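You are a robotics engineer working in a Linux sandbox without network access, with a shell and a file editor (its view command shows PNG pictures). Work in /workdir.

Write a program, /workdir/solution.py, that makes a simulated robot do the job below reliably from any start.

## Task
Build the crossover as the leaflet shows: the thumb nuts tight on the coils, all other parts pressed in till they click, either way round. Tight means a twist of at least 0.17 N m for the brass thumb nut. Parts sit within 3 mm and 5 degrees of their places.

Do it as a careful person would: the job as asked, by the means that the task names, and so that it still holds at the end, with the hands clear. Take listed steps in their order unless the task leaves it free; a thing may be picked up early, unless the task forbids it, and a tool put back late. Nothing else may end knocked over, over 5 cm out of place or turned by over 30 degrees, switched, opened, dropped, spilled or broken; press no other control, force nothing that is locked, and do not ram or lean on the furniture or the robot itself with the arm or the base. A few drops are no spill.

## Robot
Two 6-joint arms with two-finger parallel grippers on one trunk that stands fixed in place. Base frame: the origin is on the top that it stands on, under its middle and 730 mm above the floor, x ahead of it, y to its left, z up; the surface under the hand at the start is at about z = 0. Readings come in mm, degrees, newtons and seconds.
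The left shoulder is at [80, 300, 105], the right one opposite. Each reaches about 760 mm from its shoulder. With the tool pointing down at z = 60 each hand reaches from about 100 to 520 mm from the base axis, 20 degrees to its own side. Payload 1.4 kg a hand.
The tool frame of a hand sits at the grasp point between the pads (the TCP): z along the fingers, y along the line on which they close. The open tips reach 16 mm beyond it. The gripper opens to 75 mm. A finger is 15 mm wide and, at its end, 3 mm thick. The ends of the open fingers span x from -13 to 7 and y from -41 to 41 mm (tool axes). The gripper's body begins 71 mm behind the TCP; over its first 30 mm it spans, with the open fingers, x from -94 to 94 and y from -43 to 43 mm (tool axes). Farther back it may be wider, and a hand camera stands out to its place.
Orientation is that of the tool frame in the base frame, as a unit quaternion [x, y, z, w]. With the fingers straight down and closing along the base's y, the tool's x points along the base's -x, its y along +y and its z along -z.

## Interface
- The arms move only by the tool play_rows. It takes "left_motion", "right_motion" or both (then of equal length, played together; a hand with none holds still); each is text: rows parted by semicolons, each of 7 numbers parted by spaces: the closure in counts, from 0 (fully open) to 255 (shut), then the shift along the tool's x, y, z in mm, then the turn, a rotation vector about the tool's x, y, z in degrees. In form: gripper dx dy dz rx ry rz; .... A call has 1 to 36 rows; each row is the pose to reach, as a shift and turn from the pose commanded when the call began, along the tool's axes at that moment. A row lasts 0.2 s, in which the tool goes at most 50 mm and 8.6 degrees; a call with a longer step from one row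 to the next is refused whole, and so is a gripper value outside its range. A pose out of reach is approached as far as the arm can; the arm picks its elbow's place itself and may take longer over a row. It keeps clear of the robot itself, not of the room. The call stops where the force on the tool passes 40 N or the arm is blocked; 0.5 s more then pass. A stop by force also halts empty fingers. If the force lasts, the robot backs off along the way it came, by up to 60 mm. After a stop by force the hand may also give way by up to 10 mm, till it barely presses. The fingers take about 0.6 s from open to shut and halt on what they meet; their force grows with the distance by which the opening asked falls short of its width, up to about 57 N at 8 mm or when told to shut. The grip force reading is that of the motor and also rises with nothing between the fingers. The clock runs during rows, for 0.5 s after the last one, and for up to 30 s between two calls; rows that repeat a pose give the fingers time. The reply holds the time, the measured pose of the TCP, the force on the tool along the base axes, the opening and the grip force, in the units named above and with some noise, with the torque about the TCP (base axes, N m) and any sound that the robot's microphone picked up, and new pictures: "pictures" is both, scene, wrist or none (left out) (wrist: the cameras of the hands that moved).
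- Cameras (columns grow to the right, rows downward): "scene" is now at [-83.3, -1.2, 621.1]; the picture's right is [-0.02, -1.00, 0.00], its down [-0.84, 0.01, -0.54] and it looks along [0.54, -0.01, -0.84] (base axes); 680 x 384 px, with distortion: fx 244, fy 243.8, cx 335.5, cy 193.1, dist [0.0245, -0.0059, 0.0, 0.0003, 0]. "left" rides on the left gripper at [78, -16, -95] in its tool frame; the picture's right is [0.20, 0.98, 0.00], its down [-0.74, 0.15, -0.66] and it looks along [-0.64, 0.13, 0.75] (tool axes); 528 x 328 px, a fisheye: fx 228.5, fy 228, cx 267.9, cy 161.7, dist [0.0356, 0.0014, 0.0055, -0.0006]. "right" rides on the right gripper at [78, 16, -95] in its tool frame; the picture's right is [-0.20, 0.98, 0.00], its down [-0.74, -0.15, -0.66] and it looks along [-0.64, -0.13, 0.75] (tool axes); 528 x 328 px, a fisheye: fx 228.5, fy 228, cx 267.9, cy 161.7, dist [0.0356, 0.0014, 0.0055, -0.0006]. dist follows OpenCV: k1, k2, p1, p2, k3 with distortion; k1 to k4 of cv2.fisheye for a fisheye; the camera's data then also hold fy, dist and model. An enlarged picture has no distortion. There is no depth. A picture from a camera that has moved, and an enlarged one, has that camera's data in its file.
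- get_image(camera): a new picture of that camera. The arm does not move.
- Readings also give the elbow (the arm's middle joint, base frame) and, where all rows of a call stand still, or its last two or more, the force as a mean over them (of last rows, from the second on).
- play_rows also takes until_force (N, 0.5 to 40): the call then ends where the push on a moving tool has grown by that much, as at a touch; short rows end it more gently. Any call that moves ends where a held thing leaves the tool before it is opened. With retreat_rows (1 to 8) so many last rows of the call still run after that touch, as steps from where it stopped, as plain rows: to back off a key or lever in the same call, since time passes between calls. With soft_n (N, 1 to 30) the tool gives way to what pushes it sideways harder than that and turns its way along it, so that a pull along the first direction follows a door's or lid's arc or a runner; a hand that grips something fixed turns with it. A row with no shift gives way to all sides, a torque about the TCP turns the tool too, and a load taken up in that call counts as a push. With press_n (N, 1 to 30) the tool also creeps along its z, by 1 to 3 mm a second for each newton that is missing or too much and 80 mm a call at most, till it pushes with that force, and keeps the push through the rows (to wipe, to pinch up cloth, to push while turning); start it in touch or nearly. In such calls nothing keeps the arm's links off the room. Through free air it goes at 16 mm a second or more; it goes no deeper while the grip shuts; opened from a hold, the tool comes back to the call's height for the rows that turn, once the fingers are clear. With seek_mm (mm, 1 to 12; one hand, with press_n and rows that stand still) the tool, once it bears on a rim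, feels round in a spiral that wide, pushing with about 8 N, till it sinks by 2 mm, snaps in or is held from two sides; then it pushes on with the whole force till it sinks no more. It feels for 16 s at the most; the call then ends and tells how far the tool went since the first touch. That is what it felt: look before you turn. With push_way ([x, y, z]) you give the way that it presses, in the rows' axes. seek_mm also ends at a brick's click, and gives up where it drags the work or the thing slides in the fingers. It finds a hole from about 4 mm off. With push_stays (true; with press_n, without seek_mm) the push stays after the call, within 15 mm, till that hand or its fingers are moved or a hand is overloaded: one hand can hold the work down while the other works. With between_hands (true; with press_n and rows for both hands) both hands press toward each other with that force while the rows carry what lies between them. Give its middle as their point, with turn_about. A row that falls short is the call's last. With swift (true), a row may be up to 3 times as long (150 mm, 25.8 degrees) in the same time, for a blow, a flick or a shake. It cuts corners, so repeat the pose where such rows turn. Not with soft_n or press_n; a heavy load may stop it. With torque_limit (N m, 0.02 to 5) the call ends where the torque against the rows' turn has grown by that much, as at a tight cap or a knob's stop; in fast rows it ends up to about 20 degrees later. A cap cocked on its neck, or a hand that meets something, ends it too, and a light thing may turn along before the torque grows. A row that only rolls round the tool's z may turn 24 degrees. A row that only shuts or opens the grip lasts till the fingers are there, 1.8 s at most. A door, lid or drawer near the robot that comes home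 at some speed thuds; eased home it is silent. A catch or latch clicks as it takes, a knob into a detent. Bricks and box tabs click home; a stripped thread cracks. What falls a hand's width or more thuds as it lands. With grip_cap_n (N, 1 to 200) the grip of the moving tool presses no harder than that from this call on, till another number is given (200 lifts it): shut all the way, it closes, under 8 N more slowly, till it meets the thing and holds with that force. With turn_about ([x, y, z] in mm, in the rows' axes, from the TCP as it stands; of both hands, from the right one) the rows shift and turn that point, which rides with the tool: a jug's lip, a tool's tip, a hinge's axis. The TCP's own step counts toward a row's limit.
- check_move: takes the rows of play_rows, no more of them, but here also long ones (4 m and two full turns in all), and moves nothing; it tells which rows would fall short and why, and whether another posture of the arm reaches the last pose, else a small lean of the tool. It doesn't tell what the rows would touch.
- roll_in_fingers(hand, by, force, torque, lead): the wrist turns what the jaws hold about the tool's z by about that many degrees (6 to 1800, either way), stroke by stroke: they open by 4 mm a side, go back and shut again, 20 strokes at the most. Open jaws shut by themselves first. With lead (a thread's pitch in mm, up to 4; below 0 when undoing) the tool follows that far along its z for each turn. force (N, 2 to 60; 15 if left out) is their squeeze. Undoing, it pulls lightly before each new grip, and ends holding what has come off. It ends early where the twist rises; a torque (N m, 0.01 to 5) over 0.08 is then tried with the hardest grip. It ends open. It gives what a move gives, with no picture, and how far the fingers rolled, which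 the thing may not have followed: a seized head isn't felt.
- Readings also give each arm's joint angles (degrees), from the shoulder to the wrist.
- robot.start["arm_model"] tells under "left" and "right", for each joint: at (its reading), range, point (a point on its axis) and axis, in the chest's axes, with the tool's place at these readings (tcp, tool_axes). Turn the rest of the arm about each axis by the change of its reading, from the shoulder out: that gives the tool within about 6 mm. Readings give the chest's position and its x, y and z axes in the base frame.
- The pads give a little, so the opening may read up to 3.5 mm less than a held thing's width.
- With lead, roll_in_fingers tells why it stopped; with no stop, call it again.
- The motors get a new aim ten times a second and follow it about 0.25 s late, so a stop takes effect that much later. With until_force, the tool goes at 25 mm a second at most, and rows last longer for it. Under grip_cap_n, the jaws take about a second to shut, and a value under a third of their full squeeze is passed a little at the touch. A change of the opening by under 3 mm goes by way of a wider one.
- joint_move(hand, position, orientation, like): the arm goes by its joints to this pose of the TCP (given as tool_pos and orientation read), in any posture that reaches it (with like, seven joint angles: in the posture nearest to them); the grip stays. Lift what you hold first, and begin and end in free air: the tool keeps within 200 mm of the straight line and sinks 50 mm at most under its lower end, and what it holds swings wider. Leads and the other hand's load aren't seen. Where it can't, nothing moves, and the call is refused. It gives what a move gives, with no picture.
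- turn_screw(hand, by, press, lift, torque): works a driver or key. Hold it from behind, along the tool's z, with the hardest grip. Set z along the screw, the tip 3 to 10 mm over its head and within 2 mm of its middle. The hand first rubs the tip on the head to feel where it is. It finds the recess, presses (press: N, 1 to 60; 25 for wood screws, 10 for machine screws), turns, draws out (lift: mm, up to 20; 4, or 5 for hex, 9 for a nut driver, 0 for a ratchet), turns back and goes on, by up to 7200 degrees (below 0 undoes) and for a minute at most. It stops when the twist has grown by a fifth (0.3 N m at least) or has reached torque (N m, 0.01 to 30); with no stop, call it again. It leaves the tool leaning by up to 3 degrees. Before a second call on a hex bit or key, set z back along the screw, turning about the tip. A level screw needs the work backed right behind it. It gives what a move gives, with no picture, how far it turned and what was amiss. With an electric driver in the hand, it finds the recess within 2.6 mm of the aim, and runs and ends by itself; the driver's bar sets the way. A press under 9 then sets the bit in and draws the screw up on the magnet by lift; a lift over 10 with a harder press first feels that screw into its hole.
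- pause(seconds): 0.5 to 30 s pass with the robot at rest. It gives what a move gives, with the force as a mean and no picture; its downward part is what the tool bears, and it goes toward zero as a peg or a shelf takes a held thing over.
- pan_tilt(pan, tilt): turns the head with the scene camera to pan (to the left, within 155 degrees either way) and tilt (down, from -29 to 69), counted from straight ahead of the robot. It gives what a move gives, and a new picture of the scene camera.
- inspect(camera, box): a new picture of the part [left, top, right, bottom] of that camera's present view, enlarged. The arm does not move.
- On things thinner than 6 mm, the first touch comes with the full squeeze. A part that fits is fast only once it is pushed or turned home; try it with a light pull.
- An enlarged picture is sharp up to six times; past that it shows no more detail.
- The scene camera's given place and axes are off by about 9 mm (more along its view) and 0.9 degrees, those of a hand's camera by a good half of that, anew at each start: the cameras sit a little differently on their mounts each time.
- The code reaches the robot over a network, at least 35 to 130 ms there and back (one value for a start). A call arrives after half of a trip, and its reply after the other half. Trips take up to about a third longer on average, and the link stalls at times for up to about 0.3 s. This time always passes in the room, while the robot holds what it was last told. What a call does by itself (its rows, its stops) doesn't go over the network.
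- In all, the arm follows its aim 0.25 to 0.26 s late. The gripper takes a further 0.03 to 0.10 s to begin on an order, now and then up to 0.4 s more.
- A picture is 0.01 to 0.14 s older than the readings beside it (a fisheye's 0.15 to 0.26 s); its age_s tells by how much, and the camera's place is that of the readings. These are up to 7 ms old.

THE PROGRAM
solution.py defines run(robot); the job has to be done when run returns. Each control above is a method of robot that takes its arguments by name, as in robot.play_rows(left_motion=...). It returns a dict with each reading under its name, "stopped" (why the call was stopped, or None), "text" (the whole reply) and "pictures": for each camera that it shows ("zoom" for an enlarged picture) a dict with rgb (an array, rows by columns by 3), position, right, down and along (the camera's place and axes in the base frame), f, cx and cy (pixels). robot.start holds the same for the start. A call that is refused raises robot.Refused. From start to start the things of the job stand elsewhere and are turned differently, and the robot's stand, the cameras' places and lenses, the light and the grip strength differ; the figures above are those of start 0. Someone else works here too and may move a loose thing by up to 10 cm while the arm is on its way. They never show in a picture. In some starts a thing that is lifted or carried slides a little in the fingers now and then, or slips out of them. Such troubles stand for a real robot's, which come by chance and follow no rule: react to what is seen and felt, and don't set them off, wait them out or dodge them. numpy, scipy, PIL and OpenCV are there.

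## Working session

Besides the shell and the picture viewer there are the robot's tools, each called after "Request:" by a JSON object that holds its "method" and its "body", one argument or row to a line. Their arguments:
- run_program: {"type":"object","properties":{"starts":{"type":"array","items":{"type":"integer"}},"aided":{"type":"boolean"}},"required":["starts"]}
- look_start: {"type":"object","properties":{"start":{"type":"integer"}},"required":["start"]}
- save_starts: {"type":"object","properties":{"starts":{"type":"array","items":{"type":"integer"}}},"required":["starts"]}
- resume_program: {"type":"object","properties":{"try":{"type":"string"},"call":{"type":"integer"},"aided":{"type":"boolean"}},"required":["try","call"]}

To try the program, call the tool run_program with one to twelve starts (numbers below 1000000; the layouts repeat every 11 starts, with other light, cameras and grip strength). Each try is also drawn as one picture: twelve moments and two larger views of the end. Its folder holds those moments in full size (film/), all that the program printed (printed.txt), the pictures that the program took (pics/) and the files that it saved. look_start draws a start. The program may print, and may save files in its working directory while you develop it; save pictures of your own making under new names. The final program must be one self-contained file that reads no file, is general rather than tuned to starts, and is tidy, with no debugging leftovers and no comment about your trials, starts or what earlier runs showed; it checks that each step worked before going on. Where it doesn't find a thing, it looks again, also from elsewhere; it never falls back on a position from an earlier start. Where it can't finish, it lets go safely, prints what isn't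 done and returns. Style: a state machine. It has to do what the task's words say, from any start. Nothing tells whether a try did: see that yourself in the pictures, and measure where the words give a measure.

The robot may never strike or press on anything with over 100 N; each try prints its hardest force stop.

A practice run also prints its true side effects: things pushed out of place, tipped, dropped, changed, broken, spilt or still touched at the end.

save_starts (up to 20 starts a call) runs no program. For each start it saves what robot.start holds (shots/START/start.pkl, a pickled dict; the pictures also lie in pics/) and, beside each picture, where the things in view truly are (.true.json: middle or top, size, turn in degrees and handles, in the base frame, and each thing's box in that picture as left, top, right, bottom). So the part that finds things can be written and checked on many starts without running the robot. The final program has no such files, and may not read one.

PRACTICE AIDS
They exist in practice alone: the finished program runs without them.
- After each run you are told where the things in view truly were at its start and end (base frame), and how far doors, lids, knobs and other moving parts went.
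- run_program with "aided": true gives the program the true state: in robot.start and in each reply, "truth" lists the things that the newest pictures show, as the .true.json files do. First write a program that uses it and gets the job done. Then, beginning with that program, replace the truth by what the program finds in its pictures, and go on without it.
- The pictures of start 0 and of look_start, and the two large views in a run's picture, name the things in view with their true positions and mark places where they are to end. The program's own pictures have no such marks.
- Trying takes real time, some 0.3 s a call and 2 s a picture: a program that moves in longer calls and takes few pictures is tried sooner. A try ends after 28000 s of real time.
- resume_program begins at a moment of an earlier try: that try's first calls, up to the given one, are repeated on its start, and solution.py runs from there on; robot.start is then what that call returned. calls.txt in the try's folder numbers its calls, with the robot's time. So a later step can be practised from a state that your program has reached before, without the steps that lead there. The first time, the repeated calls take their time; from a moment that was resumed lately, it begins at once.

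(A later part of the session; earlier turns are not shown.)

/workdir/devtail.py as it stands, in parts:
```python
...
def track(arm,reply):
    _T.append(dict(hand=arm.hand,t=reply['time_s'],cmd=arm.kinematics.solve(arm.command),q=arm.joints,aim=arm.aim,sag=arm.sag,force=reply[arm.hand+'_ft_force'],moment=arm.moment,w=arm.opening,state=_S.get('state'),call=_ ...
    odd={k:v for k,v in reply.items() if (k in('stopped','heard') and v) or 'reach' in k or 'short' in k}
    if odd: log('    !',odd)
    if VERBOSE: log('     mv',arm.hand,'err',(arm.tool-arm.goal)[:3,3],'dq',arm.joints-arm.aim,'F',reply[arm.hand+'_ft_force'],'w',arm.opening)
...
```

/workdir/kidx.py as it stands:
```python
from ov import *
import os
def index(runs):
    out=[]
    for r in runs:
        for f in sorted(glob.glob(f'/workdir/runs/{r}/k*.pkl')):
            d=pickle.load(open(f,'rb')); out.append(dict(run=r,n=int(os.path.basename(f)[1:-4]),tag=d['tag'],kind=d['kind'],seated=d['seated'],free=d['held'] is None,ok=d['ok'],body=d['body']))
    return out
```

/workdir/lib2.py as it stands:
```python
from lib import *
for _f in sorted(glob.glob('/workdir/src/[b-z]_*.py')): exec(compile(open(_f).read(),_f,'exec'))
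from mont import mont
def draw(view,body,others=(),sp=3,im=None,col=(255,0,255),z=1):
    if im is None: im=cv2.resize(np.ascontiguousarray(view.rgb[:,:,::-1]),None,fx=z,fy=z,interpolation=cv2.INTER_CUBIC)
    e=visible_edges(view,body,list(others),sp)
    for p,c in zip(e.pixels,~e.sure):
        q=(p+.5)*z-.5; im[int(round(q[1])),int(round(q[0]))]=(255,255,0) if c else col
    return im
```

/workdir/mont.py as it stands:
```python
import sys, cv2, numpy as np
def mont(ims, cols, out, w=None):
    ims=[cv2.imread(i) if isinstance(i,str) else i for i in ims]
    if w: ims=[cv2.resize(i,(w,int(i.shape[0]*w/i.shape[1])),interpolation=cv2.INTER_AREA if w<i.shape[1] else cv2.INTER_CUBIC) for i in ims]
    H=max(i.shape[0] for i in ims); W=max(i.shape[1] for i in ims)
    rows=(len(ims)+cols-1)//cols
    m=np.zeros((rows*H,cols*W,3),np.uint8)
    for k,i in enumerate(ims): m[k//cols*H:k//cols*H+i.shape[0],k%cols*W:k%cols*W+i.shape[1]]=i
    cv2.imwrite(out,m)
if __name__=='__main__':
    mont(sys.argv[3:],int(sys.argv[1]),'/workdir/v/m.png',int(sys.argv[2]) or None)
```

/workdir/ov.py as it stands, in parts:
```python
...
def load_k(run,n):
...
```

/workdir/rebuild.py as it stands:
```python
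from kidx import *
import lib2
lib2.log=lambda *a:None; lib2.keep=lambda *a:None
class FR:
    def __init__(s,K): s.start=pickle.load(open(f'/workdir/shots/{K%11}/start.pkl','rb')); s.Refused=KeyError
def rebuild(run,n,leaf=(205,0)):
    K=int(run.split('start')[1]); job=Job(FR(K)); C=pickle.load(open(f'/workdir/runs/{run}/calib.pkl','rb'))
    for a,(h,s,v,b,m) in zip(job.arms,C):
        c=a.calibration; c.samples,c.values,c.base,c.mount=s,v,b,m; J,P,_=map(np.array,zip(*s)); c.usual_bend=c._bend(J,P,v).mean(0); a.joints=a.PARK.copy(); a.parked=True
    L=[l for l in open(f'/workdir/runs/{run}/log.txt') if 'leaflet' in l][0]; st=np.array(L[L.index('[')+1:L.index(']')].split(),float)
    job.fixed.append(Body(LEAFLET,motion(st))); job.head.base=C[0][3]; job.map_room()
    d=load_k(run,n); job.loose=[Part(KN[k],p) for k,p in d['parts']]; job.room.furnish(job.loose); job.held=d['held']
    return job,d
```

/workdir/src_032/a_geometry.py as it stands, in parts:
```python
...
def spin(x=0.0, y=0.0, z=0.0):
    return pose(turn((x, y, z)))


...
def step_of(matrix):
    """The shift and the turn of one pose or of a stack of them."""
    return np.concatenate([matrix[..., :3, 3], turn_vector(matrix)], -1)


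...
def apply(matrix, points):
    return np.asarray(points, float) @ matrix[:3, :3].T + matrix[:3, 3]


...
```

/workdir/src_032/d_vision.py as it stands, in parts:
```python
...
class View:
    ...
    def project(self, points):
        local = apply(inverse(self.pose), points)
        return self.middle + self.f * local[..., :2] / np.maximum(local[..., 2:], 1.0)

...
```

Request:
{"method": "run_program", "body": {
  "starts": [39,44,24,26]
}}

```text
start 39: the program ran to its end; ended at 1688 s after 916 calls; force stops 0; side effects: none; picture: runs/033_start39/film.png
truly, at the start (base frame, mm): large copper coil middle [194.0, 241.0, 26.0], turned 16.0 degrees; medium copper coil middle [451.0, 395.0, 24.0], turned 25.0 degrees; small copper coil middle [486.0, 198.0, 22.0], turned 158.0 degrees; brass thumb nut middle [313.0, 384.0, 21.0], turned 18.0 degrees; brass thumb nut middle [242.0, 75.0, 21.0], turned 66.0 degrees; brass thumb nut middle [155.0, 87.0, 10.0], turned 27.0 degrees; ceramic resistor middle [547.0, -172.0, 9.0], turned 20.0 degrees; ceramic resistor middle [180.0, -15.0, 16.0], turned -101.0 degrees; green terminal block middle [296.0, -333.0, 8.0], turned 45.0 degrees; green terminal block middle [140.0, -219.0, 10.0], turned 134.0 degrees; orange blade fuse middle [197.0, -239.0, 22.0], turned -78.0 degrees; yellow can capacitor middle [443.0, -254.0, 34.0], turned -164.0 degrees; blue can capacitor middle [569.0, -263.0, 20.0], turned 127.0 degrees; red can capacitor middle [359.0, -187.0, 29.0], turned -54.0 degrees; black can capacitor middle [268.0, -247.0, 26.0], turned 43.0 degrees; circuit board middle [357.0, 65.0, 38.0], turned -90.0 degrees
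truly, at the end (base frame, mm): large copper coil middle [396.0, 151.0, 37.0], turned 61.0 degrees; medium copper coil middle [396.0, 73.0, 35.0], turned -20.0 degrees; small copper coil middle [397.0, 6.0, 33.0], turned 129.0 degrees; brass thumb nut middle [396.0, 5.0, 53.0], turned -116.0 degrees; brass thumb nut middle [396.0, 73.0, 57.0], turned 81.0 degrees; brass thumb nut middle [397.0, 150.0, 61.0], turned 54.0 degrees; ceramic resistor middle [316.0, -40.0, 31.0], turned 90.0 degrees; ceramic resistor middle [316.0, -7.0, 31.0], turned 90.0 degrees; green terminal block middle [357.0, 204.0, 32.0], turned -91.0 degrees; green terminal block middle [356.0, -74.0, 32.0], turned 90.0 degrees; orange blade fuse middle [404.0, -47.0, 33.0], turned -90.0 degrees; yellow can capacitor middle [320.0, 160.0, 44.0], turned -119.0 degrees; blue can capacitor middle [320.0, 112.0, 42.0], turned -143.0 degrees; red can capacitor middle [319.0, 68.0, 40.0], turned 170.0 degrees; black can capacitor middle [319.0, 29.0, 37.0], turned 72.0 degrees; cable reeler crank middle [306.0, 680.0, 312.0], turned to 0.0 degrees (shut 0.0, open 360.0)
truly, parts that move: flight case left latch turns from 0 (shut) to 70 (open) degrees: 0 at the start, 0 to 0 on the way, 0 at the end; cable reeler crank turns from 0 (shut) to 360 (open) degrees: 0 at the start, 0 to 0 on the way, 0 at the end
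Fitted: the large coil at (40, 85).
Fitted: the medium coil at (40, 8).
Fitted: the small coil at (40, -60).
Fitted: the thumb nut at (40, 85).
Fitted: the thumb nut at (40, 8).
Fitted: the thumb nut at (40, -60).
Fitted: the resistor at (-40, -72).
The resistor lies in its place but does not click, so it is taken to be upside down.
grasp: the fingers are 0 mm apart on a part 12 mm wide
The resistor lies in its place but does not click, so it is taken to be upside down.
Fitted: the resistor at (-40, -105).
grasp: the right arm was stopped: out of reach
grasp: the right arm was stopped: out of reach
Fitted: the terminal block at (0, 139).
grasp: the right arm was stopped: out of reach
grasp: the right arm was stopped: out of reach
grasp: the right arm was stopped: out of reach
grasp: the right arm was stopped: out of reach
grasp: the right arm was stopped: out of reach
grasp: the right arm was stopped: out of reach
Fitted: the terminal block at (0, -139).
Fitted: the fuse at (48, -112).
Fitted: the black capacitor at (-37, -36).
Fitted: the red capacitor at (-37, 3).
release: the board does not show in the hand's picture
Fitted: the blue capacitor at (-37, 47).
Fitted: the yellow capacitor at (-37, 95).

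start 44: the program ran to its end; ended at 1139 s after 675 calls; force stops 0; side effects: none; picture: runs/033_start44/film.png
truly, at the start (base frame, mm): large copper coil middle [439.0, 339.0, 26.0], turned 177.0 degrees; medium copper coil middle [209.0, 220.0, 24.0], turned -47.0 degrees; small copper coil middle [195.0, 306.0, 22.0], turned -26.0 degrees; brass thumb nut middle [339.0, 392.0, 21.0], turned -101.0 degrees; brass thumb nut middle [177.0, 25.0, 10.0], turned -119.0 degrees; brass thumb nut middle [484.0, 120.0, 21.0], turned -150.0 degrees; ceramic resistor middle [330.0, -224.0, 20.0], turned -116.0 degrees; ceramic resistor middle [256.0, -291.0, 20.0], turned -137.0 degrees; green terminal block middle [227.0, 68.0, 21.0], turned -5.0 degrees; green terminal block middle [396.0, -250.0, 21.0], turned 93.0 degrees; orange blade fuse middle [195.0, -229.0, 22.0], turned -110.0 degrees; yellow can capacitor middle [478.0, -97.0, 34.0], turned 41.0 degrees; blue can capacitor middle [558.0, -261.0, 20.0], turned 65.0 degrees; red can capacitor middle [493.0, -226.0, 29.0], turned 13.0 degrees; black can capacitor middle [323.0, -125.0, 26.0], turned 7.0 degrees; circuit board middle [357.0, 65.0, 38.0], turned -90.0 degrees
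truly, at the end (base frame, mm): large copper coil middle [398.0, 150.0, 37.0], turned 146.0 degrees; medium copper coil middle [397.0, 73.0, 35.0], turned -1.0 degrees; small copper coil middle [396.0, 5.0, 33.0], turned -12.0 degrees; brass thumb nut middle [397.0, 73.0, 57.0], turned 157.0 degrees; brass thumb nut middle [398.0, 150.0, 61.0], turned -61.0 degrees; brass thumb nut middle [397.0, 5.0, 53.0], turned 169.0 degrees; ceramic resistor middle [316.0, -7.0, 31.0], turned -90.0 degrees; ceramic resistor middle [316.0, -40.0, 31.0], turned -90.0 degrees; green terminal block middle [358.0, 204.0, 32.0], turned 89.0 degrees; green terminal block middle [356.0, -74.0, 32.0], turned 89.0 degrees; orange blade fuse middle [404.0, -47.0, 33.0], turned -89.0 degrees; yellow can capacitor middle [321.0, 160.0, 45.0], turned 56.0 degrees; blue can capacitor middle [320.0, 112.0, 42.0], turned 170.0 degrees; red can capacitor middle [320.0, 68.0, 40.0], turned 43.0 degrees; black can capacitor middle [320.0, 29.0, 37.0], turned 6.0 degrees; circuit board middle [357.0, 65.0, 38.0], turned -90.0 degrees
truly, parts that move: flight case left latch turns from 0 (shut) to 70 (open) degrees: 0 at the start, 0 to 0 on the way, 0 at the end; cable reeler crank turns from 0 (shut) to 360 (open) degrees: 0 at the start, 0 to 0 on the way, 0 at the end
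Fitted: the large coil at (40, 85).
Fitted: the medium coil at (40, 8).
Fitted: the small coil at (40, -60).
Fitted: the thumb nut at (40, 85).
Fitted: the thumb nut at (40, 8).
Fitted: the thumb nut at (40, -60).
Fitted: the resistor at (-40, -72).
Fitted: the resistor at (-40, -105).
Fitted: the terminal block at (0, -139).
Fitted: the terminal block at (0, 139).
Fitted: the fuse at (48, -112).
Fitted: the black capacitor at (-37, -36).
Fitted: the red capacitor at (-37, 3).
Fitted: the blue capacitor at (-37, 47).
Fitted: the yellow capacitor at (-37, 95).

start 24: the program ran to its end; ended at 424 s after 196 calls; force stops 0; side effects: none; picture: runs/033_start24/film.png
truly, at the start (base frame, mm): large copper coil middle [550.0, 341.0, 21.0], turned -116.0 degrees; medium copper coil middle [177.0, 306.0, 20.0], turned -87.0 degrees; small copper coil middle [251.0, 285.0, 22.0], turned 77.0 degrees; brass thumb nut middle [418.0, 255.0, 21.0], turned -33.0 degrees; brass thumb nut middle [414.0, 306.0, 21.0], turned 92.0 degrees; brass thumb nut middle [240.0, 425.0, 21.0], turned -162.0 degrees; ceramic resistor middle [316.0, -269.0, 20.0], turned 33.0 degrees; ceramic resistor middle [158.0, -103.0, 9.0], turned -93.0 degrees; green terminal block middle [162.0, 73.0, 10.0], turned 9.0 degrees; green terminal block middle [232.0, -82.0, 21.0], turned 165.0 degrees; orange blade fuse middle [471.0, 11.0, 22.0], turned 154.0 degrees; yellow can capacitor middle [486.0, -115.0, 34.0], turned 131.0 degrees; blue can capacitor middle [331.0, -203.0, 31.0], turned 18.0 degrees; red can capacitor middle [433.0, -126.0, 29.0], turned 77.0 degrees; black can capacitor middle [289.0, -341.0, 15.0], turned 101.0 degrees; circuit board middle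 [357.0, 65.0, 38.0], turned -90.0 degrees
truly, at the end (base frame, mm): large copper coil middle [397.0, 150.0, 37.0], turned -41.0 degrees; medium copper coil middle [177.0, 306.0, 20.0], turned -87.0 degrees; small copper coil middle [251.0, 285.0, 22.0], turned 77.0 degrees; brass thumb nut middle [418.0, 255.0, 21.0], turned -33.0 degrees; brass thumb nut middle [414.0, 306.0, 21.0], turned 91.0 degrees; brass thumb nut middle [240.0, 425.0, 21.0], turned -162.0 degrees; ceramic resistor middle [316.0, -269.0, 20.0], turned 33.0 degrees; ceramic resistor middle [158.0, -103.0, 9.0], turned -93.0 degrees; green terminal block middle [162.0, 73.0, 10.0], turned 9.0 degrees; green terminal block middle [232.0, -82.0, 21.0], turned 165.0 degrees; orange blade fuse middle [471.0, 11.0, 22.0], turned 154.0 degrees; yellow can capacitor middle [486.0, -115.0, 34.0], turned 131.0 degrees; blue can capacitor middle [331.0, -203.0, 31.0], turned 18.0 degrees; red can capacitor middle [433.0, -126.0, 29.0], turned 76.0 degrees; black can capacitor middle [289.0, -341.0, 15.0], turned 101.0 degrees; cable reeler crank middle [306.0, 680.0, 312.0], turned to 0.0 degrees (shut 0.0, open 360.0)
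truly, parts that move: flight case left latch turns from 0 (shut) to 70 (open) degrees: 0 at the start, 0 to 0 on the way, 0 at the end; cable reeler crank turns from 0 (shut) to 360 (open) degrees: 0 at the start, 0 to 0 on the way, 0 at the end
Fitted: the large coil at (40, 85).
look: the left arm was stopped: out of reach
look: the left arm was stopped: out of reach
look: the left arm was stopped: out of reach
look: the left arm was stopped: out of reach
look: the left arm was stopped: out of reach
look: the left arm was stopped: out of reach
look: the left arm was stopped: out of reach
look: the left arm was stopped: out of reach
look: the left arm was stopped: out of reach
look: the left arm was stopped: out of reach
look: the left arm was stopped: out of reach
Not done: the medium coil at (40, 8) is not fitted.
Not done: the small coil at (40, -60) is not fitted.
Not done: the thumb nut at (40, 85) is not fitted.
Not done: the thumb nut at (40, 8) is not fitted.
Not done: the thumb nut at (40, -60) is not fitted.
Not done: the resistor at (-40, -72) is not fitted.
Not done: the resistor at (-40, -105) is not fitted.
Not done: the terminal block at (0, 139) is not fitted.
Not done: the terminal block at (0, -139) is not fitted.
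Not done: the fuse at (48, -112) is not fitted.
Not done: the black capacitor at (-37, -36) is not fitted.
Not done: the red capacitor at (-37, 3) is not fitted.
Not done: the blue capacitor at (-37, 47) is not fitted.
Not done: the yellow capacitor at (-37, 95) is not fitted.

start 26: the program ran to its end; ended at 706 s after 333 calls; force stops 0; side effects: none; picture: runs/033_start26/film.png
truly, at the start (base frame, mm): large copper coil middle [309.0, 326.0, 26.0], turned 67.0 degrees; medium copper coil middle [532.0, 392.0, 21.0], turned -99.0 degrees; small copper coil middle [208.0, 314.0, 22.0], turned -154.0 degrees; brass thumb nut middle [487.0, 22.0, 21.0], turned 139.0 degrees; brass thumb nut middle [467.0, 318.0, 21.0], turned -134.0 degrees; brass thumb nut middle [325.0, 430.0, 21.0], turned 63.0 degrees; ceramic resistor middle [496.0, -270.0, 20.0], turned -138.0 degrees; ceramic resistor middle [249.0, 19.0, 20.0], turned 12.0 degrees; green terminal block middle [287.0, -277.0, 21.0], turned 124.0 degrees; green terminal block middle [169.0, -11.0, 10.0], turned -135.0 degrees; orange blade fuse middle [480.0, -37.0, 22.0], turned -140.0 degrees; yellow can capacitor middle [552.0, -277.0, 23.0], turned 121.0 degrees; blue can capacitor middle [375.0, -210.0, 31.0], turned -81.0 degrees; red can capacitor middle [171.0, -245.0, 18.0], turned 62.0 degrees; black can capacitor middle [496.0, -84.0, 26.0], turned 164.0 degrees; circuit board middle [357.0, 65.0, 38.0], turned -90.0 degrees
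truly, at the end (base frame, mm): large copper coil middle [398.0, 152.0, 37.0], turned 67.0 degrees; medium copper coil middle [397.0, 75.0, 35.0], turned 155.0 degrees; small copper coil middle [398.0, 7.0, 33.0], turned -139.0 degrees; brass thumb nut middle [398.0, 74.0, 57.0], turned 125.0 degrees; brass thumb nut middle [398.0, 151.0, 61.0], turned -168.0 degrees; brass thumb nut middle [319.0, 452.0, 8.0], turned -1.0 degrees; ceramic resistor middle [496.0, -270.0, 20.0], turned -138.0 degrees; ceramic resistor middle [249.0, 19.0, 20.0], turned 12.0 degrees; green terminal block middle [287.0, -277.0, 21.0], turned 124.0 degrees; green terminal block middle [169.0, -11.0, 10.0], turned -135.0 degrees; orange blade fuse middle [480.0, -37.0, 22.0], turned -140.0 degrees; yellow can capacitor middle [552.0, -277.0, 23.0], turned 121.0 degrees; blue can capacitor middle [375.0, -210.0, 31.0], turned -81.0 degrees; red can capacitor middle [171.0, -245.0, 18.0], turned 62.0 degrees; black can capacitor middle [496.0, -84.0, 26.0], turned 164.0 degrees; cable reeler crank middle [306.0, 680.0, 312.0], turned to 0.0 degrees (shut 0.0, open 360.0)
truly, parts that move: flight case left latch turns from 0 (shut) to 70 (open) degrees: 0 at the start, 0 to 0 on the way, 0 at the end; cable reeler crank turns from 0 (shut) to 360 (open) degrees: 0 at the start, 0 to 0 on the way, 0 at the end
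Fitted: the large coil at (40, 85).
Fitted: the medium coil at (40, 8).
Fitted: the small coil at (40, -60).
Fitted: the thumb nut at (40, 85).
Fitted: the thumb nut at (40, 8).
look: there is no grasp for the thumb nut
grasp: the fingers are 0 mm apart on a part 25 mm wide
There is no thumb nut that a hand can take.
Not done: the thumb nut at (40, -60) is not fitted.
Not done: the resistor at (-40, -72) is not fitted.
Not done: the resistor at (-40, -105) is not fitted.
Not done: the terminal block at (0, 139) is not fitted.
Not done: the terminal block at (0, -139) is not fitted.
Not done: the fuse at (48, -112) is not fitted.
Not done: the black capacitor at (-37, -36) is not fitted.
Not done: the red capacitor at (-37, 3) is not fitted.
Not done: the blue capacitor at (-37, 47) is not fitted.
Not done: the yellow capacitor at (-37, 95) is not fitted.
```

```bash
cd /workdir; grep -n -B7 -A1 "TROUBLE" runs/033_start24/log.txt | head -42 | sed 's/  */ /g' | cut -c1-420; echo; grep -n -B9 "TROUBLE the right arm" runs/033_start39/log.txt | grep -E "plan|!" | sed 's/  */ /g' | cut -c1-420 | head -24
```

```text
130-[placed] t=172 real=286 call=82
131-[done] t=172 real=286 call=82
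132-[choose] t=172 real=286 call=82
133- plan medium coil [-181. 241. -2. 1. -18. 0.] left 48 63.0 [-183. 243. 9. -12. -10. 59.] cost 1.3 True [40. 8. 13. 0. 0. 0.]
134-[look] t=172 real=286 call=82
135- travel left share 0 spare 2.0
136- ! {'left hand out of reach, approached as far as the arm can': "row 8 (row 8: the arm would meet the robot's body; short by 13.0 mm and 1.0 degrees)"}
137:TROUBLE the left arm was stopped: out of reach
138-[recover] t=174 real=287 call=83
--
142- found 14 of 14 [('medium coil', [-180.0, 241.0, -2.0]), ('yellow capacitor', [131.0, -181.0, 11.0]), ('blue capacitor', [-26.0, -269.0, 9.0]), ('small coil', [-106.0, 220.0, -0.0]), ('red capacitor', [77.0, -191.0, 6.0]), ('black capacitor', [-68.0, -407.0, -7.0]), ('thumb nut', [58.0, 242.0, -2.0]), ('thumb nut', [62.0, 191.0, -2.0]), ('thumb nut', [-117.0, 361.0, -2.0]), ('terminal block', [-125.0, -147.0, -1.
143-[calibrate] t=180 real=315 call=93
144-[choose] t=180 real=315 call=93
145- plan medium coil [-180. 241. -2. 1. -18. 0.] left 48 63.0 [-183. 243. 9. -12. -10. 59.] cost 1.5 True [40. 8. 13. 0. 0. 0.]
146-[look] t=180 real=315 call=93
147- travel left share 0 spare 2.0
148- ! {'left hand out of reach, approached as far as the arm can': "row 11 (row 11: the arm would meet the robot's body; short by 12.0 mm and 5.0 degrees)"}
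149:TROUBLE the left arm was stopped: out of reach
150-[recover] t=197 real=323 call=94
--
154- found 14 of 14 [('medium coil', [-179.0, 241.0, -2.0]), ('yellow capacitor', [131.0, -181.0, 11.0]), ('blue capacitor', [-26.0, -268.0, 9.0]), ('small coil', [-105.0, 220.0, -0.0]), ('red capacitor', [77.0, -192.0, 6.0]), ('black capacitor', [-68.0, -407.0, -7.0]), ('thumb nut', [62.0, 190.0, -2.0]), ('thumb nut', [58.0, 241.0, -2.0]), ('thumb nut', [-116.0, 359.0, -2.0]), ('terminal block', [-125.0, -146.0, -1.
155-[calibrate] t=204 real=355 call=104
156-[choose] t=204 real=355 call=104
157- plan medium coil [-179. 241. -2. 1. -17. 0.] left 48 63.0 [-182. 242. 9. -12. -9. 59.] cost 1.5 True [40. 8. 13. 0. 0. 0.]
158-[look] t=204 real=355 call=104
159- travel left share 0 spare 2.0
160- ! {'left hand out of reach, approached as far as the arm can': "row 11 (row 11: the arm would meet the robot's body; short by 10.0 mm and 4.0 degrees)"}
161:TROUBLE the left arm was stopped: out of reach
162-[recover] t=225 real=365 call=105
--
166- found 14 of 14 [('medium coil', [-180.0, 241.0, -2.0]), ('yellow capacitor', [130.0, -180.0, 11.0]), ('blue capacitor', [-26.0, -268.0, 9.0]), ('small coil', [-105.0, 220.0, -0.0]), ('red capacitor', [77.0, -191.0, 6.0]), ('black capacitor', [-68.0, -406.0, -7.0]), ('thumb nut', [62.0, 191.0, -2.0]), ('thumb nut', [58.0, 242.0, -2.0]), ('thumb nut', [-116.0, 361.0, -2.0]), ('terminal block', [-125.0, -147.0, -1.
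167-[calibrate] t=231 real=393 call=115
168-[choose] t=231 real=393 call=115
169- plan medium coil [-180. 241. -2. 1. -17. 0.] left 48 63.0 [-183. 242. 9. -12. -10. 59.] cost 1.4 True [40. 8. 13. 0. 0. 0.]
170-[look] t=231 real=393 call=115
171- travel left share 0 spare 2.0
172- ! {'left hand out of reach, approached as far as the arm can': "row 11 (row 11: the arm would meet the robot's body; short by 10.0 mm and 4.0 degrees)"}
173:TROUBLE the left arm was stopped: out of reach
174-[recover] t=249 real=403 call=116
--
178- found 14 of 14 [('medium coil', [-180.0, 241.0, -2.0]), ('yellow capacitor', [131.0, -181.0, 11.0]), ('blue capacitor', [-26.0, -269.0, 9.0]), ('small coil', [-106.0, 220.0, -0.0]), ('red capacitor', [77.0, -192.0, 6.0]), ('black capacitor', [-68.0, -407.0, -7.0]), ('thumb nut', [62.0, 191.0, -2.0]), ('thumb nut', [58.0, 242.0, -2.0]), ('thumb nut', [-117.0, 361.0, -2.0]), ('terminal block', [-125.0, -147.0, -1.
179-[calibrate] t=256 real=428 call=126

617- plan terminal block [-217. -285. -12. -0. -0. 44.] right 36 51.0 [-217. -285. 4. -0. 0. 134.] cost 2.3 True [ 0. -139. 10. 0. 0. 0.]
623- plan terminal block [-218. -284. -13. 0. 0. 44.] right 36 51.0 [-218. -284. 3. 0. -0. 134.] cost 2.4 True [ 0. -139. 10. 0. 0. 0.]
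625- ! {'right hand out of reach, approached as far as the arm can': "row 2 (row 2: the arm would meet the robot's body; short by 7.0 mm and 0.0 degrees)"}
634- plan terminal block [ -61. -399. -14. 85. 36. 36.] right 36 51.0 [ -60. -400. 0. 3. 7. -44.] cost 22.1 False [-126. -55. -3. 52. -91. -91.]
635- plan terminal block [-217. -285. -12. -0. -0. 44.] right 36 51.0 [-215. -287. 4. 3. 7. -46.] cost 2.9 True [ 0. -139. 10. 0. 0. 0.]
640- plan terminal block [-217. -285. -12. 0. 0. 44.] right 36 51.0 [-217. -285. 4. 0. 0. -46.] cost 2.4 True [ 0. -139. 10. 0. 0. 0.]
642- ! {'right hand out of reach, approached as far as the arm can': "row 1 (row 1: the arm would meet the robot's body; short by 3.0 mm and 0.0 degrees)"}
717- plan terminal block [-217. -284. -11. 167. 68. 0.] right 36 51.0 [-217. -284. 1. -0. 0. 134.] cost 32.2 False [-126. -55. 0. 174. 47. 0.]
723- plan terminal block [-217. -285. -13. 0. 0. 44.] right 36 51.0 [-217. -285. 3. 0. -0. 134.] cost 2.3 True [ 0. -139. 10. 0. 0. 0.]
725- ! {'right hand out of reach, approached as far as the arm can': "row 2 (row 2: the arm would meet the robot's body; short by 7.0 mm and 0.0 degrees)"}
734- plan terminal block [-217. -285. -12. -0. -0. 44.] right 36 51.0 [-216. -287. 2. 3. 7. -46.] cost 3.2 True [ 0. -139. 10. 0. 0. 0.]
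739- plan terminal block [-217. -285. -12. 0. 0. 44.] right 36 51.0 [-217. -285. 4. 0. 0. -46.] cost 2.4 True [ 0. -139. 10. 0. 0. 0.]
741- ! {'right hand out of reach, approached as far as the arm can': "row 1 (row 1: the arm would meet the robot's body; short by 4.0 mm and 0.0 degrees)"}
750- plan terminal block [-217. -284. -12. -0. -0. 44.] right 36 51.0 [-217. -284. 4. -0. 0. 134.] cost 5.3 True [ 0. -139. 10. 0. 0. 0.]
755- plan terminal block [-217. -284. -12. 0. -0. 44.] right 36 51.0 [-217. -284. 4. 0. -0. 134.] cost 5.4 True [ 0. -139. 10. 0. 0. 0.]
757- ! {'right hand out of reach, approached as far as the arm can': "row 2 (row 2: the arm would meet the robot's body; short by 5.0 mm and 0.0 degrees)"}
766- plan terminal block [-216. -285. -12. -0. -0. 45.] right 36 51.0 [-216. -285. 4. -0. -0. -45.] cost 5.3 True [ 0. -139. 10. 0. 0. 0.]
771- plan terminal block [-216. -285. -12. 0. -0. 44.] right 36 51.0 [-216. -285. 4. 0. 0. -46.] cost 5.4 True [ 0. -139. 10. 0. 0. 0.]
773- ! {'right hand out of reach, approached as far as the arm can': "row 1 (row 1: the arm would meet the robot's body; short by 3.0 mm and 0.0 degrees)"}
782- plan terminal block [-217. -285. -12. -0. -0. 44.] right 36 51.0 [-213. -290. 3. 26. -11. 132.] cost 6.7 True [ 0. -139. 10. 0. 0. 0.]
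787- plan terminal block [-217. -285. -12. -0. 0. 44.] right 36 51.0 [-213. -290. 2. 26. -11. 132.] cost 6.8 True [ 0. -139. 10. 0. 0. 0.]
789- ! {'right hand out of reach, approached as far as the arm can': "row 2 (row 2: the arm would meet the robot's body; short by 13.0 mm and 0.0 degrees)"}
803- plan terminal block [-217. -285. -13. 0. -0. -135.] right 36 51.0 [-222. -281. 2. -9. -21. -45.] cost 7.6 True [ 0. -139. 10. 0. 0. 0.]
808- plan terminal block [-216. -284. -12. 0. 0. -136.] right 36 51.0 [-221. -280. 2. -9. -21. -45.] cost 7.3 True [ 0. -139. 10. 0. 0. 0.]
```

```bash
cd /workdir && awk '/Fitted|\[done\]/{n++} n>=5' runs/033_start26/log.txt | grep -v -e register -e overview | sed 's/  */ /g' | cut -c1-170 | head -90
```

```text
[done] t=542 real=902 call=272
[choose] t=542 real=902 call=272
 plan thumb nut [-31. 366. -2. 0. -0. 0.] left 25 40.0 [-31. 355. 17. 30. 29. -86.] cost 11.3 False [-126. 20. -2. -0. 0. 135.]
[look] t=542 real=907 call=272
 travel left share 0 spare 2.0 #77
 size cue thumb nut [ 0.25 0.16 -1.98]
 seen 0.94 0.98 [ 0.02 1.85 -0.94] tilt 0.0
 plan thumb nut [-31. 368. -3. -0. -0. -0.] None
TROUBLE there is no grasp for the thumb nut
[recover] t=552 real=926 call=274
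[survey] t=562 real=931 call=275
 travel left share 0 spare 2.0
 found 10 of 10 [('yellow capacitor', [194.0, -343.0, 0.0]), ('blue capacitor', [17.0, -276.0, 9.0]), ('red capacitor', [-188.0, -310.0, -5.0]), ('black capacitor', [138.
[calibrate] t=568 real=960 call=284
[choose] t=568 real=960 call=284
 plan thumb nut [-31. 365. -2. 0. -0. 0.] left 25 40.0 [-31. 356. 18. 24. 23. -88.] cost 10.6 False [-126. 20. -2. -0. 0. 135.]
[look] t=568 real=965 call=284
 travel left share 0 spare 2.0 #79
 size cue thumb nut [-0.13 0.1 1.24]
 seen 0.94 0.97 [0. 1.72 0.83] tilt 0.2
 plan thumb nut [-31. 367. -1. -0. -0. -0.] left 25 40.0 [-31. 354. 16. 35. 35. -85.] cost 13.0 False [-126. 100. -2. -0. 0. -180.]
[grasp] t=592 real=987 call=286
TROUBLE the fingers are 0 mm apart on a part 25 mm wide
[recover] t=605 real=1004 call=292
[survey] t=609 real=1010 call=295
 travel left share 0 spare 2.0
 found 10 of 10 [('yellow capacitor', [194.0, -344.0, 0.0]), ('blue capacitor', [17.0, -276.0, 9.0]), ('red capacitor', [-187.0, -310.0, -5.0]), ('black capacitor', [138.
[calibrate] t=615 real=1040 call=304
[choose] t=615 real=1040 call=304
 plan thumb nut [-46. 371. 1. -60. 1. -0.] None
[search] t=615 real=1045 call=304
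[survey] t=615 real=1045 call=304
 found 10 of 10 [('yellow capacitor', [194.0, -342.0, 0.0]), ('blue capacitor', [17.0, -275.0, 9.0]), ('red capacitor', [-186.0, -310.0, -5.0]), ('black capacitor', [138.
[calibrate] t=636 real=1090 call=311
[choose] t=636 real=1090 call=311
 plan thumb nut [-37. 384. -10. -47. -81. 47.] None
[search] t=636 real=1095 call=311
[survey] t=636 real=1095 call=311
 found 10 of 10 [('yellow capacitor', [195.0, -343.0, 0.0]), ('blue capacitor', [17.0, -276.0, 9.0]), ('red capacitor', [-187.0, -310.0, -5.0]), ('black capacitor', [138.
[calibrate] t=658 real=1136 call=318
[choose] t=658 real=1136 call=318
 plan thumb nut [-38. 384. -10. -47. -81. 47.] None
[search] t=658 real=1141 call=318
 travel left share 0 spare 2.5 #83
 travel left share 0 spare 58.2 #84
 travel left share 0 spare 56.4 #85
 size cue thumb nut [ 4.05 2.98 -4.87]
[choose] t=690 real=1176 call=324
 plan thumb nut [-38. 384. -10. -47. -81. 47.] None
 plan thumb nut [-29. 397. -22. -62. 20. -5.] None
[search] t=690 real=1185 call=324
[survey] t=690 real=1185 call=324
 travel left share 0 spare 56.8
 found 9 of 10 [('yellow capacitor', [194.0, -344.0, 0.0]), ('blue capacitor', [17.0, -276.0, 9.0]), ('red capacitor', [-187.0, -310.0, -5.0]), ('black capacitor', [138.0
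[calibrate] t=705 real=1222 call=333
[choose] t=705 real=1222 call=333
[search] t=705 real=1222 call=333
[stop] t=705 real=1222 call=333
END t=705 real=1222 call=333
```

```bash
cd /workdir && ls runs/033_start26/film runs/033_start26/pics | head -30; python - <<'E'
import cv2,numpy as np
from mont import mont
ims=[cv2.imread(f'/workdir/runs/033_start26/k{n:03d}_raw.png') for n in (77,79,83,85)]
s=cv2.imread('/workdir/runs/033_start26/k078_raw.png'); print(s.shape,[i.shape for i in ims])
a=np.hstack([cv2.resize(i,(380,380)) for i in ims]); b=cv2.resize(s,(1520,int(s.shape[0]*1520/s.shape[1])))
cv2.imwrite('/workdir/v/m.png',np.vstack([a,b]))
E
```

```text
runs/033_start26/film:
00_0s.png
01_44s.png
02_87s.png
03_113s.png
04_147s.png
05_212s.png
06_264s.png
07_366s.png
08_455s.png
09_566s.png
10_703s.png
11_706s.png

runs/033_start26/pics:
000_left.json
000_left.png
000_right.json
000_right.png
000_scene.json
000_scene.png
006_scene.json
006_scene.png
007_zoom.json
007_zoom.png
008_zoom.json
008_zoom.png
009_zoom.json
009_zoom.png
010_zoom.json
(751, 1993, 3) [(528, 528, 3), (528, 528, 3), (528, 528, 3), (528, 528, 3)]
```

View /workdir/v/m.png

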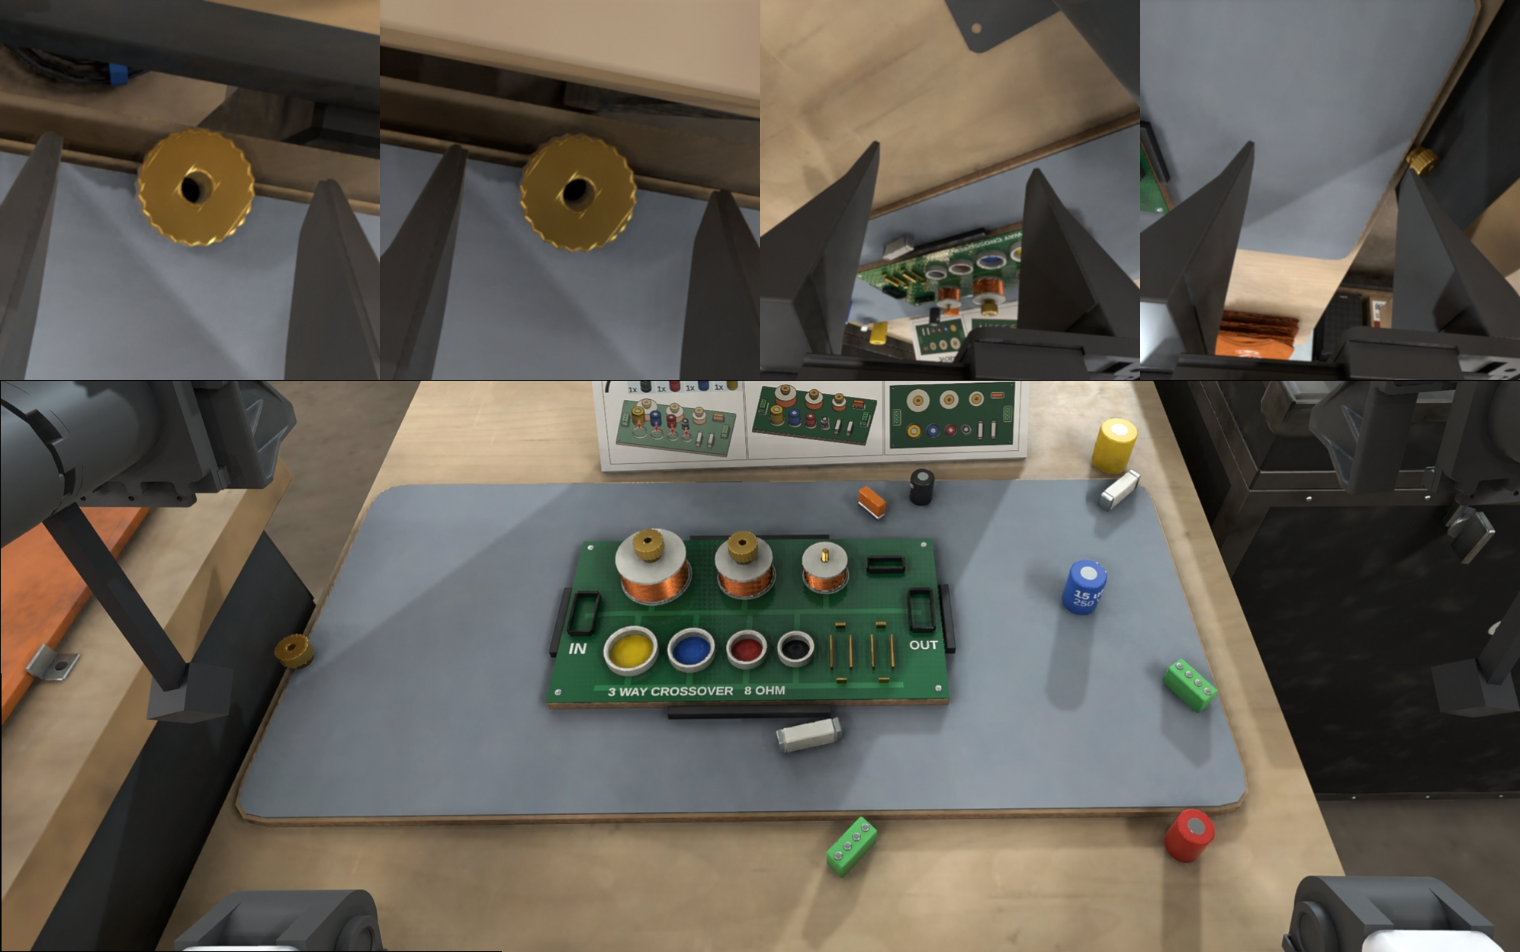

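View /workdir/runs/033_start26/film.png

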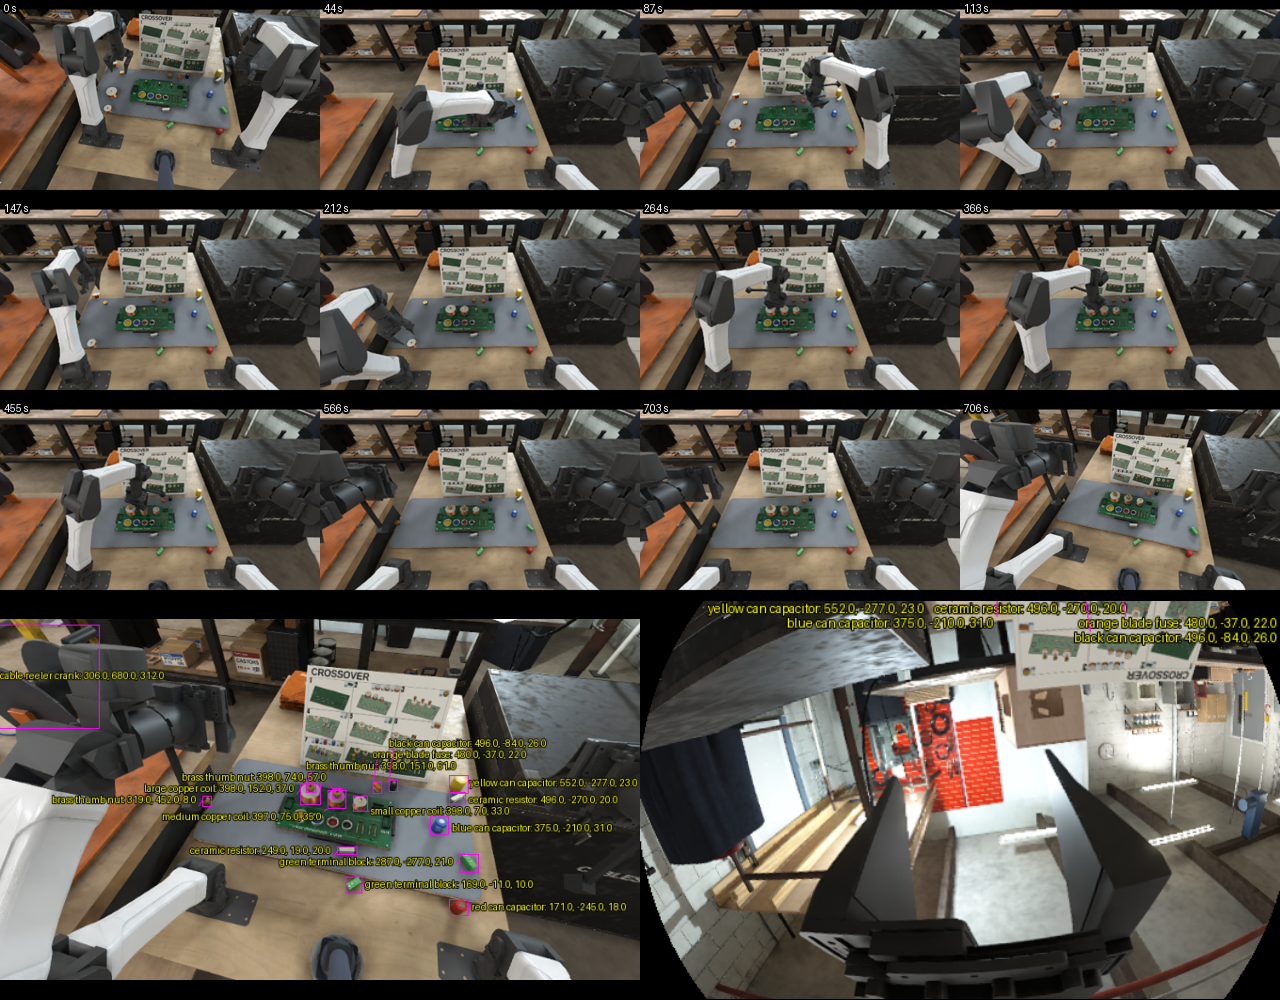

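```bash
cd /workdir && cat > t.py <<'E'
from rebuild import *
T=pickle.load(open('runs/033_start26/track.pkl','rb'))
for t in T:
    if 285<=t['call']<=294: print(t['call'],t['hand'],'tool',step_of(t['tool']@spin(y=180)).round(1),'err',(t['tool']-t['goal'])[:3,3].round(1),'dq',(t['q']-t['aim']).round(1),'F',t['force'],t['w'], t['q'].round())
ims=[]
for n in (78,85,84,79):
    d=load_k('033_start26',n); v=d['view']; im=np.ascontiguousarray(v.rgb[:,:,::-1]).copy(); print(n,v.eye)
    for y,z,c in ((372,92,(0,0,255)),(372,50,(0,255,255)),(384,-22,(0,255,0))):
        P=np.array([(x,y,z) for x in np.arange(-250,88,4)]); loc=apply(inverse(v.pose),P); P=P[loc[:,2]>20]
        for p in v.project(P): cv2.circle(im,tuple(int(a) for a in p),1,c,-1)
    ims.append(im[:,:750] if n==78 else cv2.resize(im,(751,751)))
cv2.imwrite('v/m.png',np.vstack([np.hstack([ims[0],ims[1]]),np.hstack([ims[2],ims[3][:,:750]])]))
E
OMP_NUM_THREADS=1 python t.py
```

```text
285 left tool [-34.1 361.5  61.5  21.8  22.5 -87.9] err [-2.7  5.6 -6.8] dq [-2.1 -0.1  0.8 -1.2 -1.8 -2.1] F [0.0, 0.0, -0.1] 39.3 [ -3.   1. 124.  54. 117. -91.]
287 left tool [-32.4 356.7  63.4  34.6  34.6 -84.7] err [-1.   2.3 -2.6] dq [-0.7 -0.1  0.4 -0.8 -0.6 -0.6] F [1.2, -1.0, 0.3] 39.3 [  5.   6. 127.  52. 133. -80.]
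288 left tool [-30.5 354.7  34.2  34.9  35.2 -84.9] err [ 0.8  0.2 -0.9] dq [-0.1  0.5 -0.3  0.2 -0.   0. ] F [-0.1, 0.6, 0.1] 39.3 [  6.  11. 130.  46. 133. -80.]
289 left tool [-31.5 354.9  19.7  35.1  35.1 -84.8] err [-0.3  0.8  3.8] dq [-0.2 -0.5 -0.4  1.  -0.   0. ] F [-0.4, 0.3, 5.1] 39.2 [  6.  13. 131.  42. 133. -80.]
290 left tool [-30.8 354.8  20.   35.6  35.1 -84.9] err [0.5 0.3 4.2] dq [ 0.  -0.6 -0.2  0.6  0.3 -0.1] F [0.7, -0.4, 4.6] 39.7 [  6.  13. 132.  41. 134. -80.]
291 left tool [-30.9 354.6  20.2  35.4  35.3 -84.8] err [0.6 0.1 4.3] dq [ 0.1 -0.4 -0.5  1.   0.3  0.2] F [-1.1, -1.0, 6.7] 39.4 [  6.  13. 131.  42. 134. -79.]
292 left tool [-30.1 354.8  19.8  35.7  35.2 -84.9] err [1.4 0.4 4.3] dq [ 0.1 -0.5 -0.3  0.5  0.5 -0.2] F [0.3, -0.2, 5.2] 0.0 [  6.  13. 131.  41. 134. -80.]
293 left tool [-30.1 354.7  20.   35.7  35.2 -84.9] err [ 0.1 -0.2  0.2] dq [ 0.   0.  -0.1  0.1 -0.   0.1] F [-1.4, -0.5, 3.3] 0.0 [  6.  13. 131.  41. 134. -80.]
294 left tool [-25.1 354.7  21.3  37.3  34.1 -84.1] err [ 5.  -0.2  1.8] dq [ 0.1 -0.1 -0.2 -1.4  0.6  0.3] F [-0.4, 0.1, 1.3] 7.9 [  6.  13. 131.  40. 134. -80.]
78 [-424.88  -65.14  606.4 ]Traceback (most recent call last):
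  File "/workdir/t.py", line 7, in <module>
    d=load_k('033_start26',n); v=d['view']; im=np.ascontiguousarray(v.rgb[:,:,::-1]).copy(); print(n,v.eye)
  File "/workdir/ov.py", line 11, in load_k
    d['B']=Body(KN[d['kind']].solids,d['body']) if d['tag'] in('held','look') and d['body'] is not None else None
                ~~^^^^^^^^^^^
KeyError: None
```

View /workdir/v/m.png

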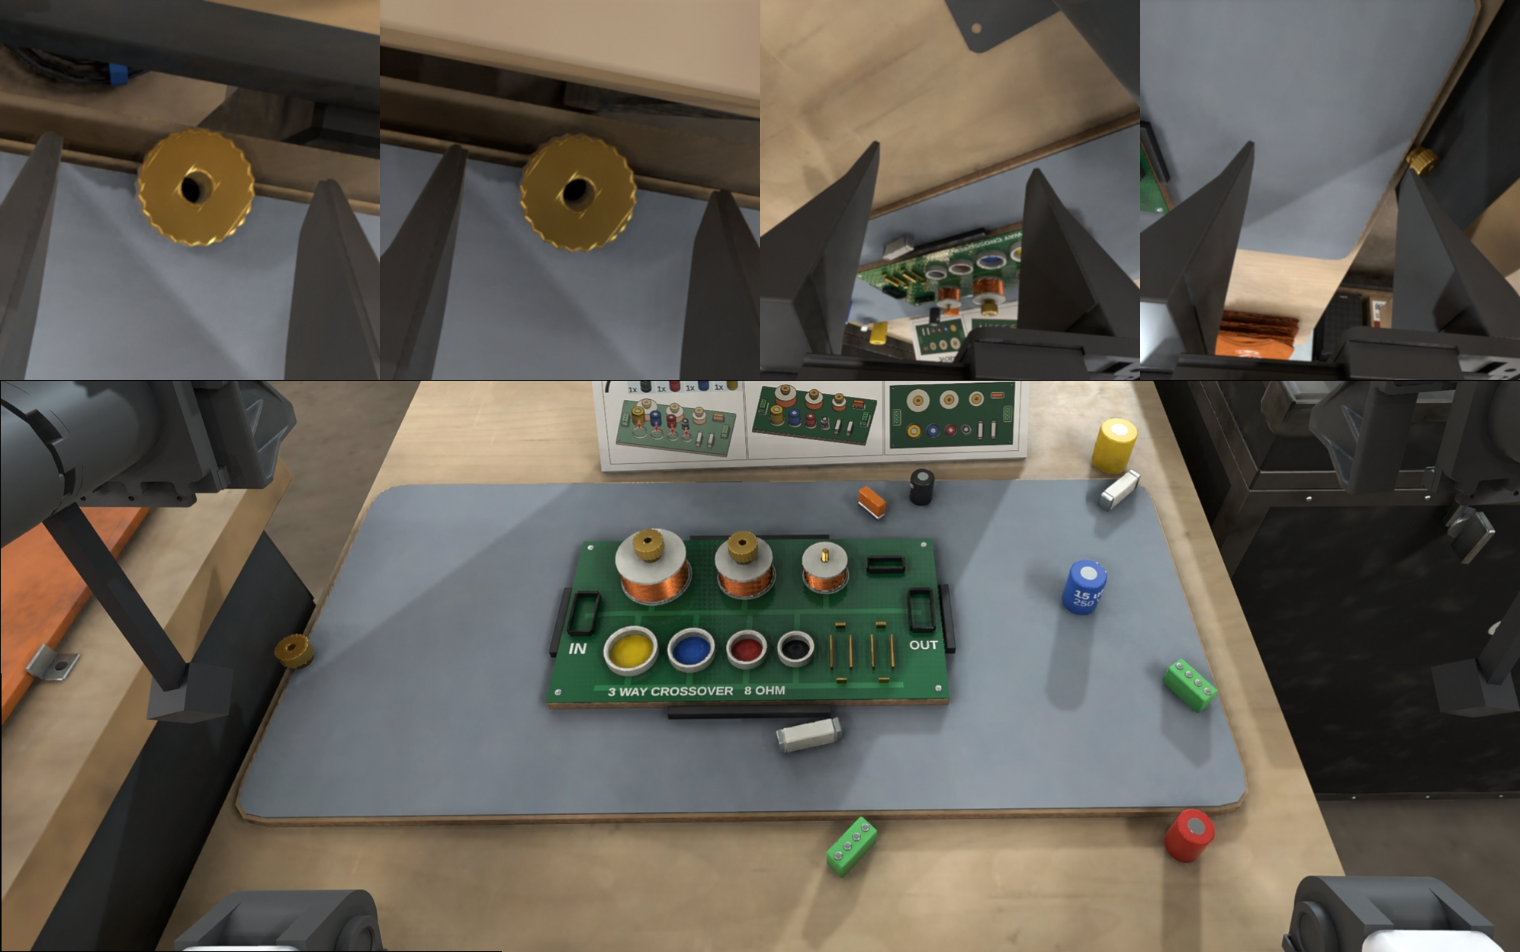

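```bash
cd /workdir && sed -i "s/if d\['tag'\] in('held','look') and d\['body'\] is not None/if d['tag'] in('held','look') and d['kind'] and d['body'] is not None/" ov.py && OMP_NUM_THREADS=1 python t.py | tail -4
```

```text
78 [-424.88  -65.14  606.4 ]
85 [-182.5   284.08  162.56]
84 [-129.87   92.33  162.06]
79 [-49.5  381.68 180.6 ]
```

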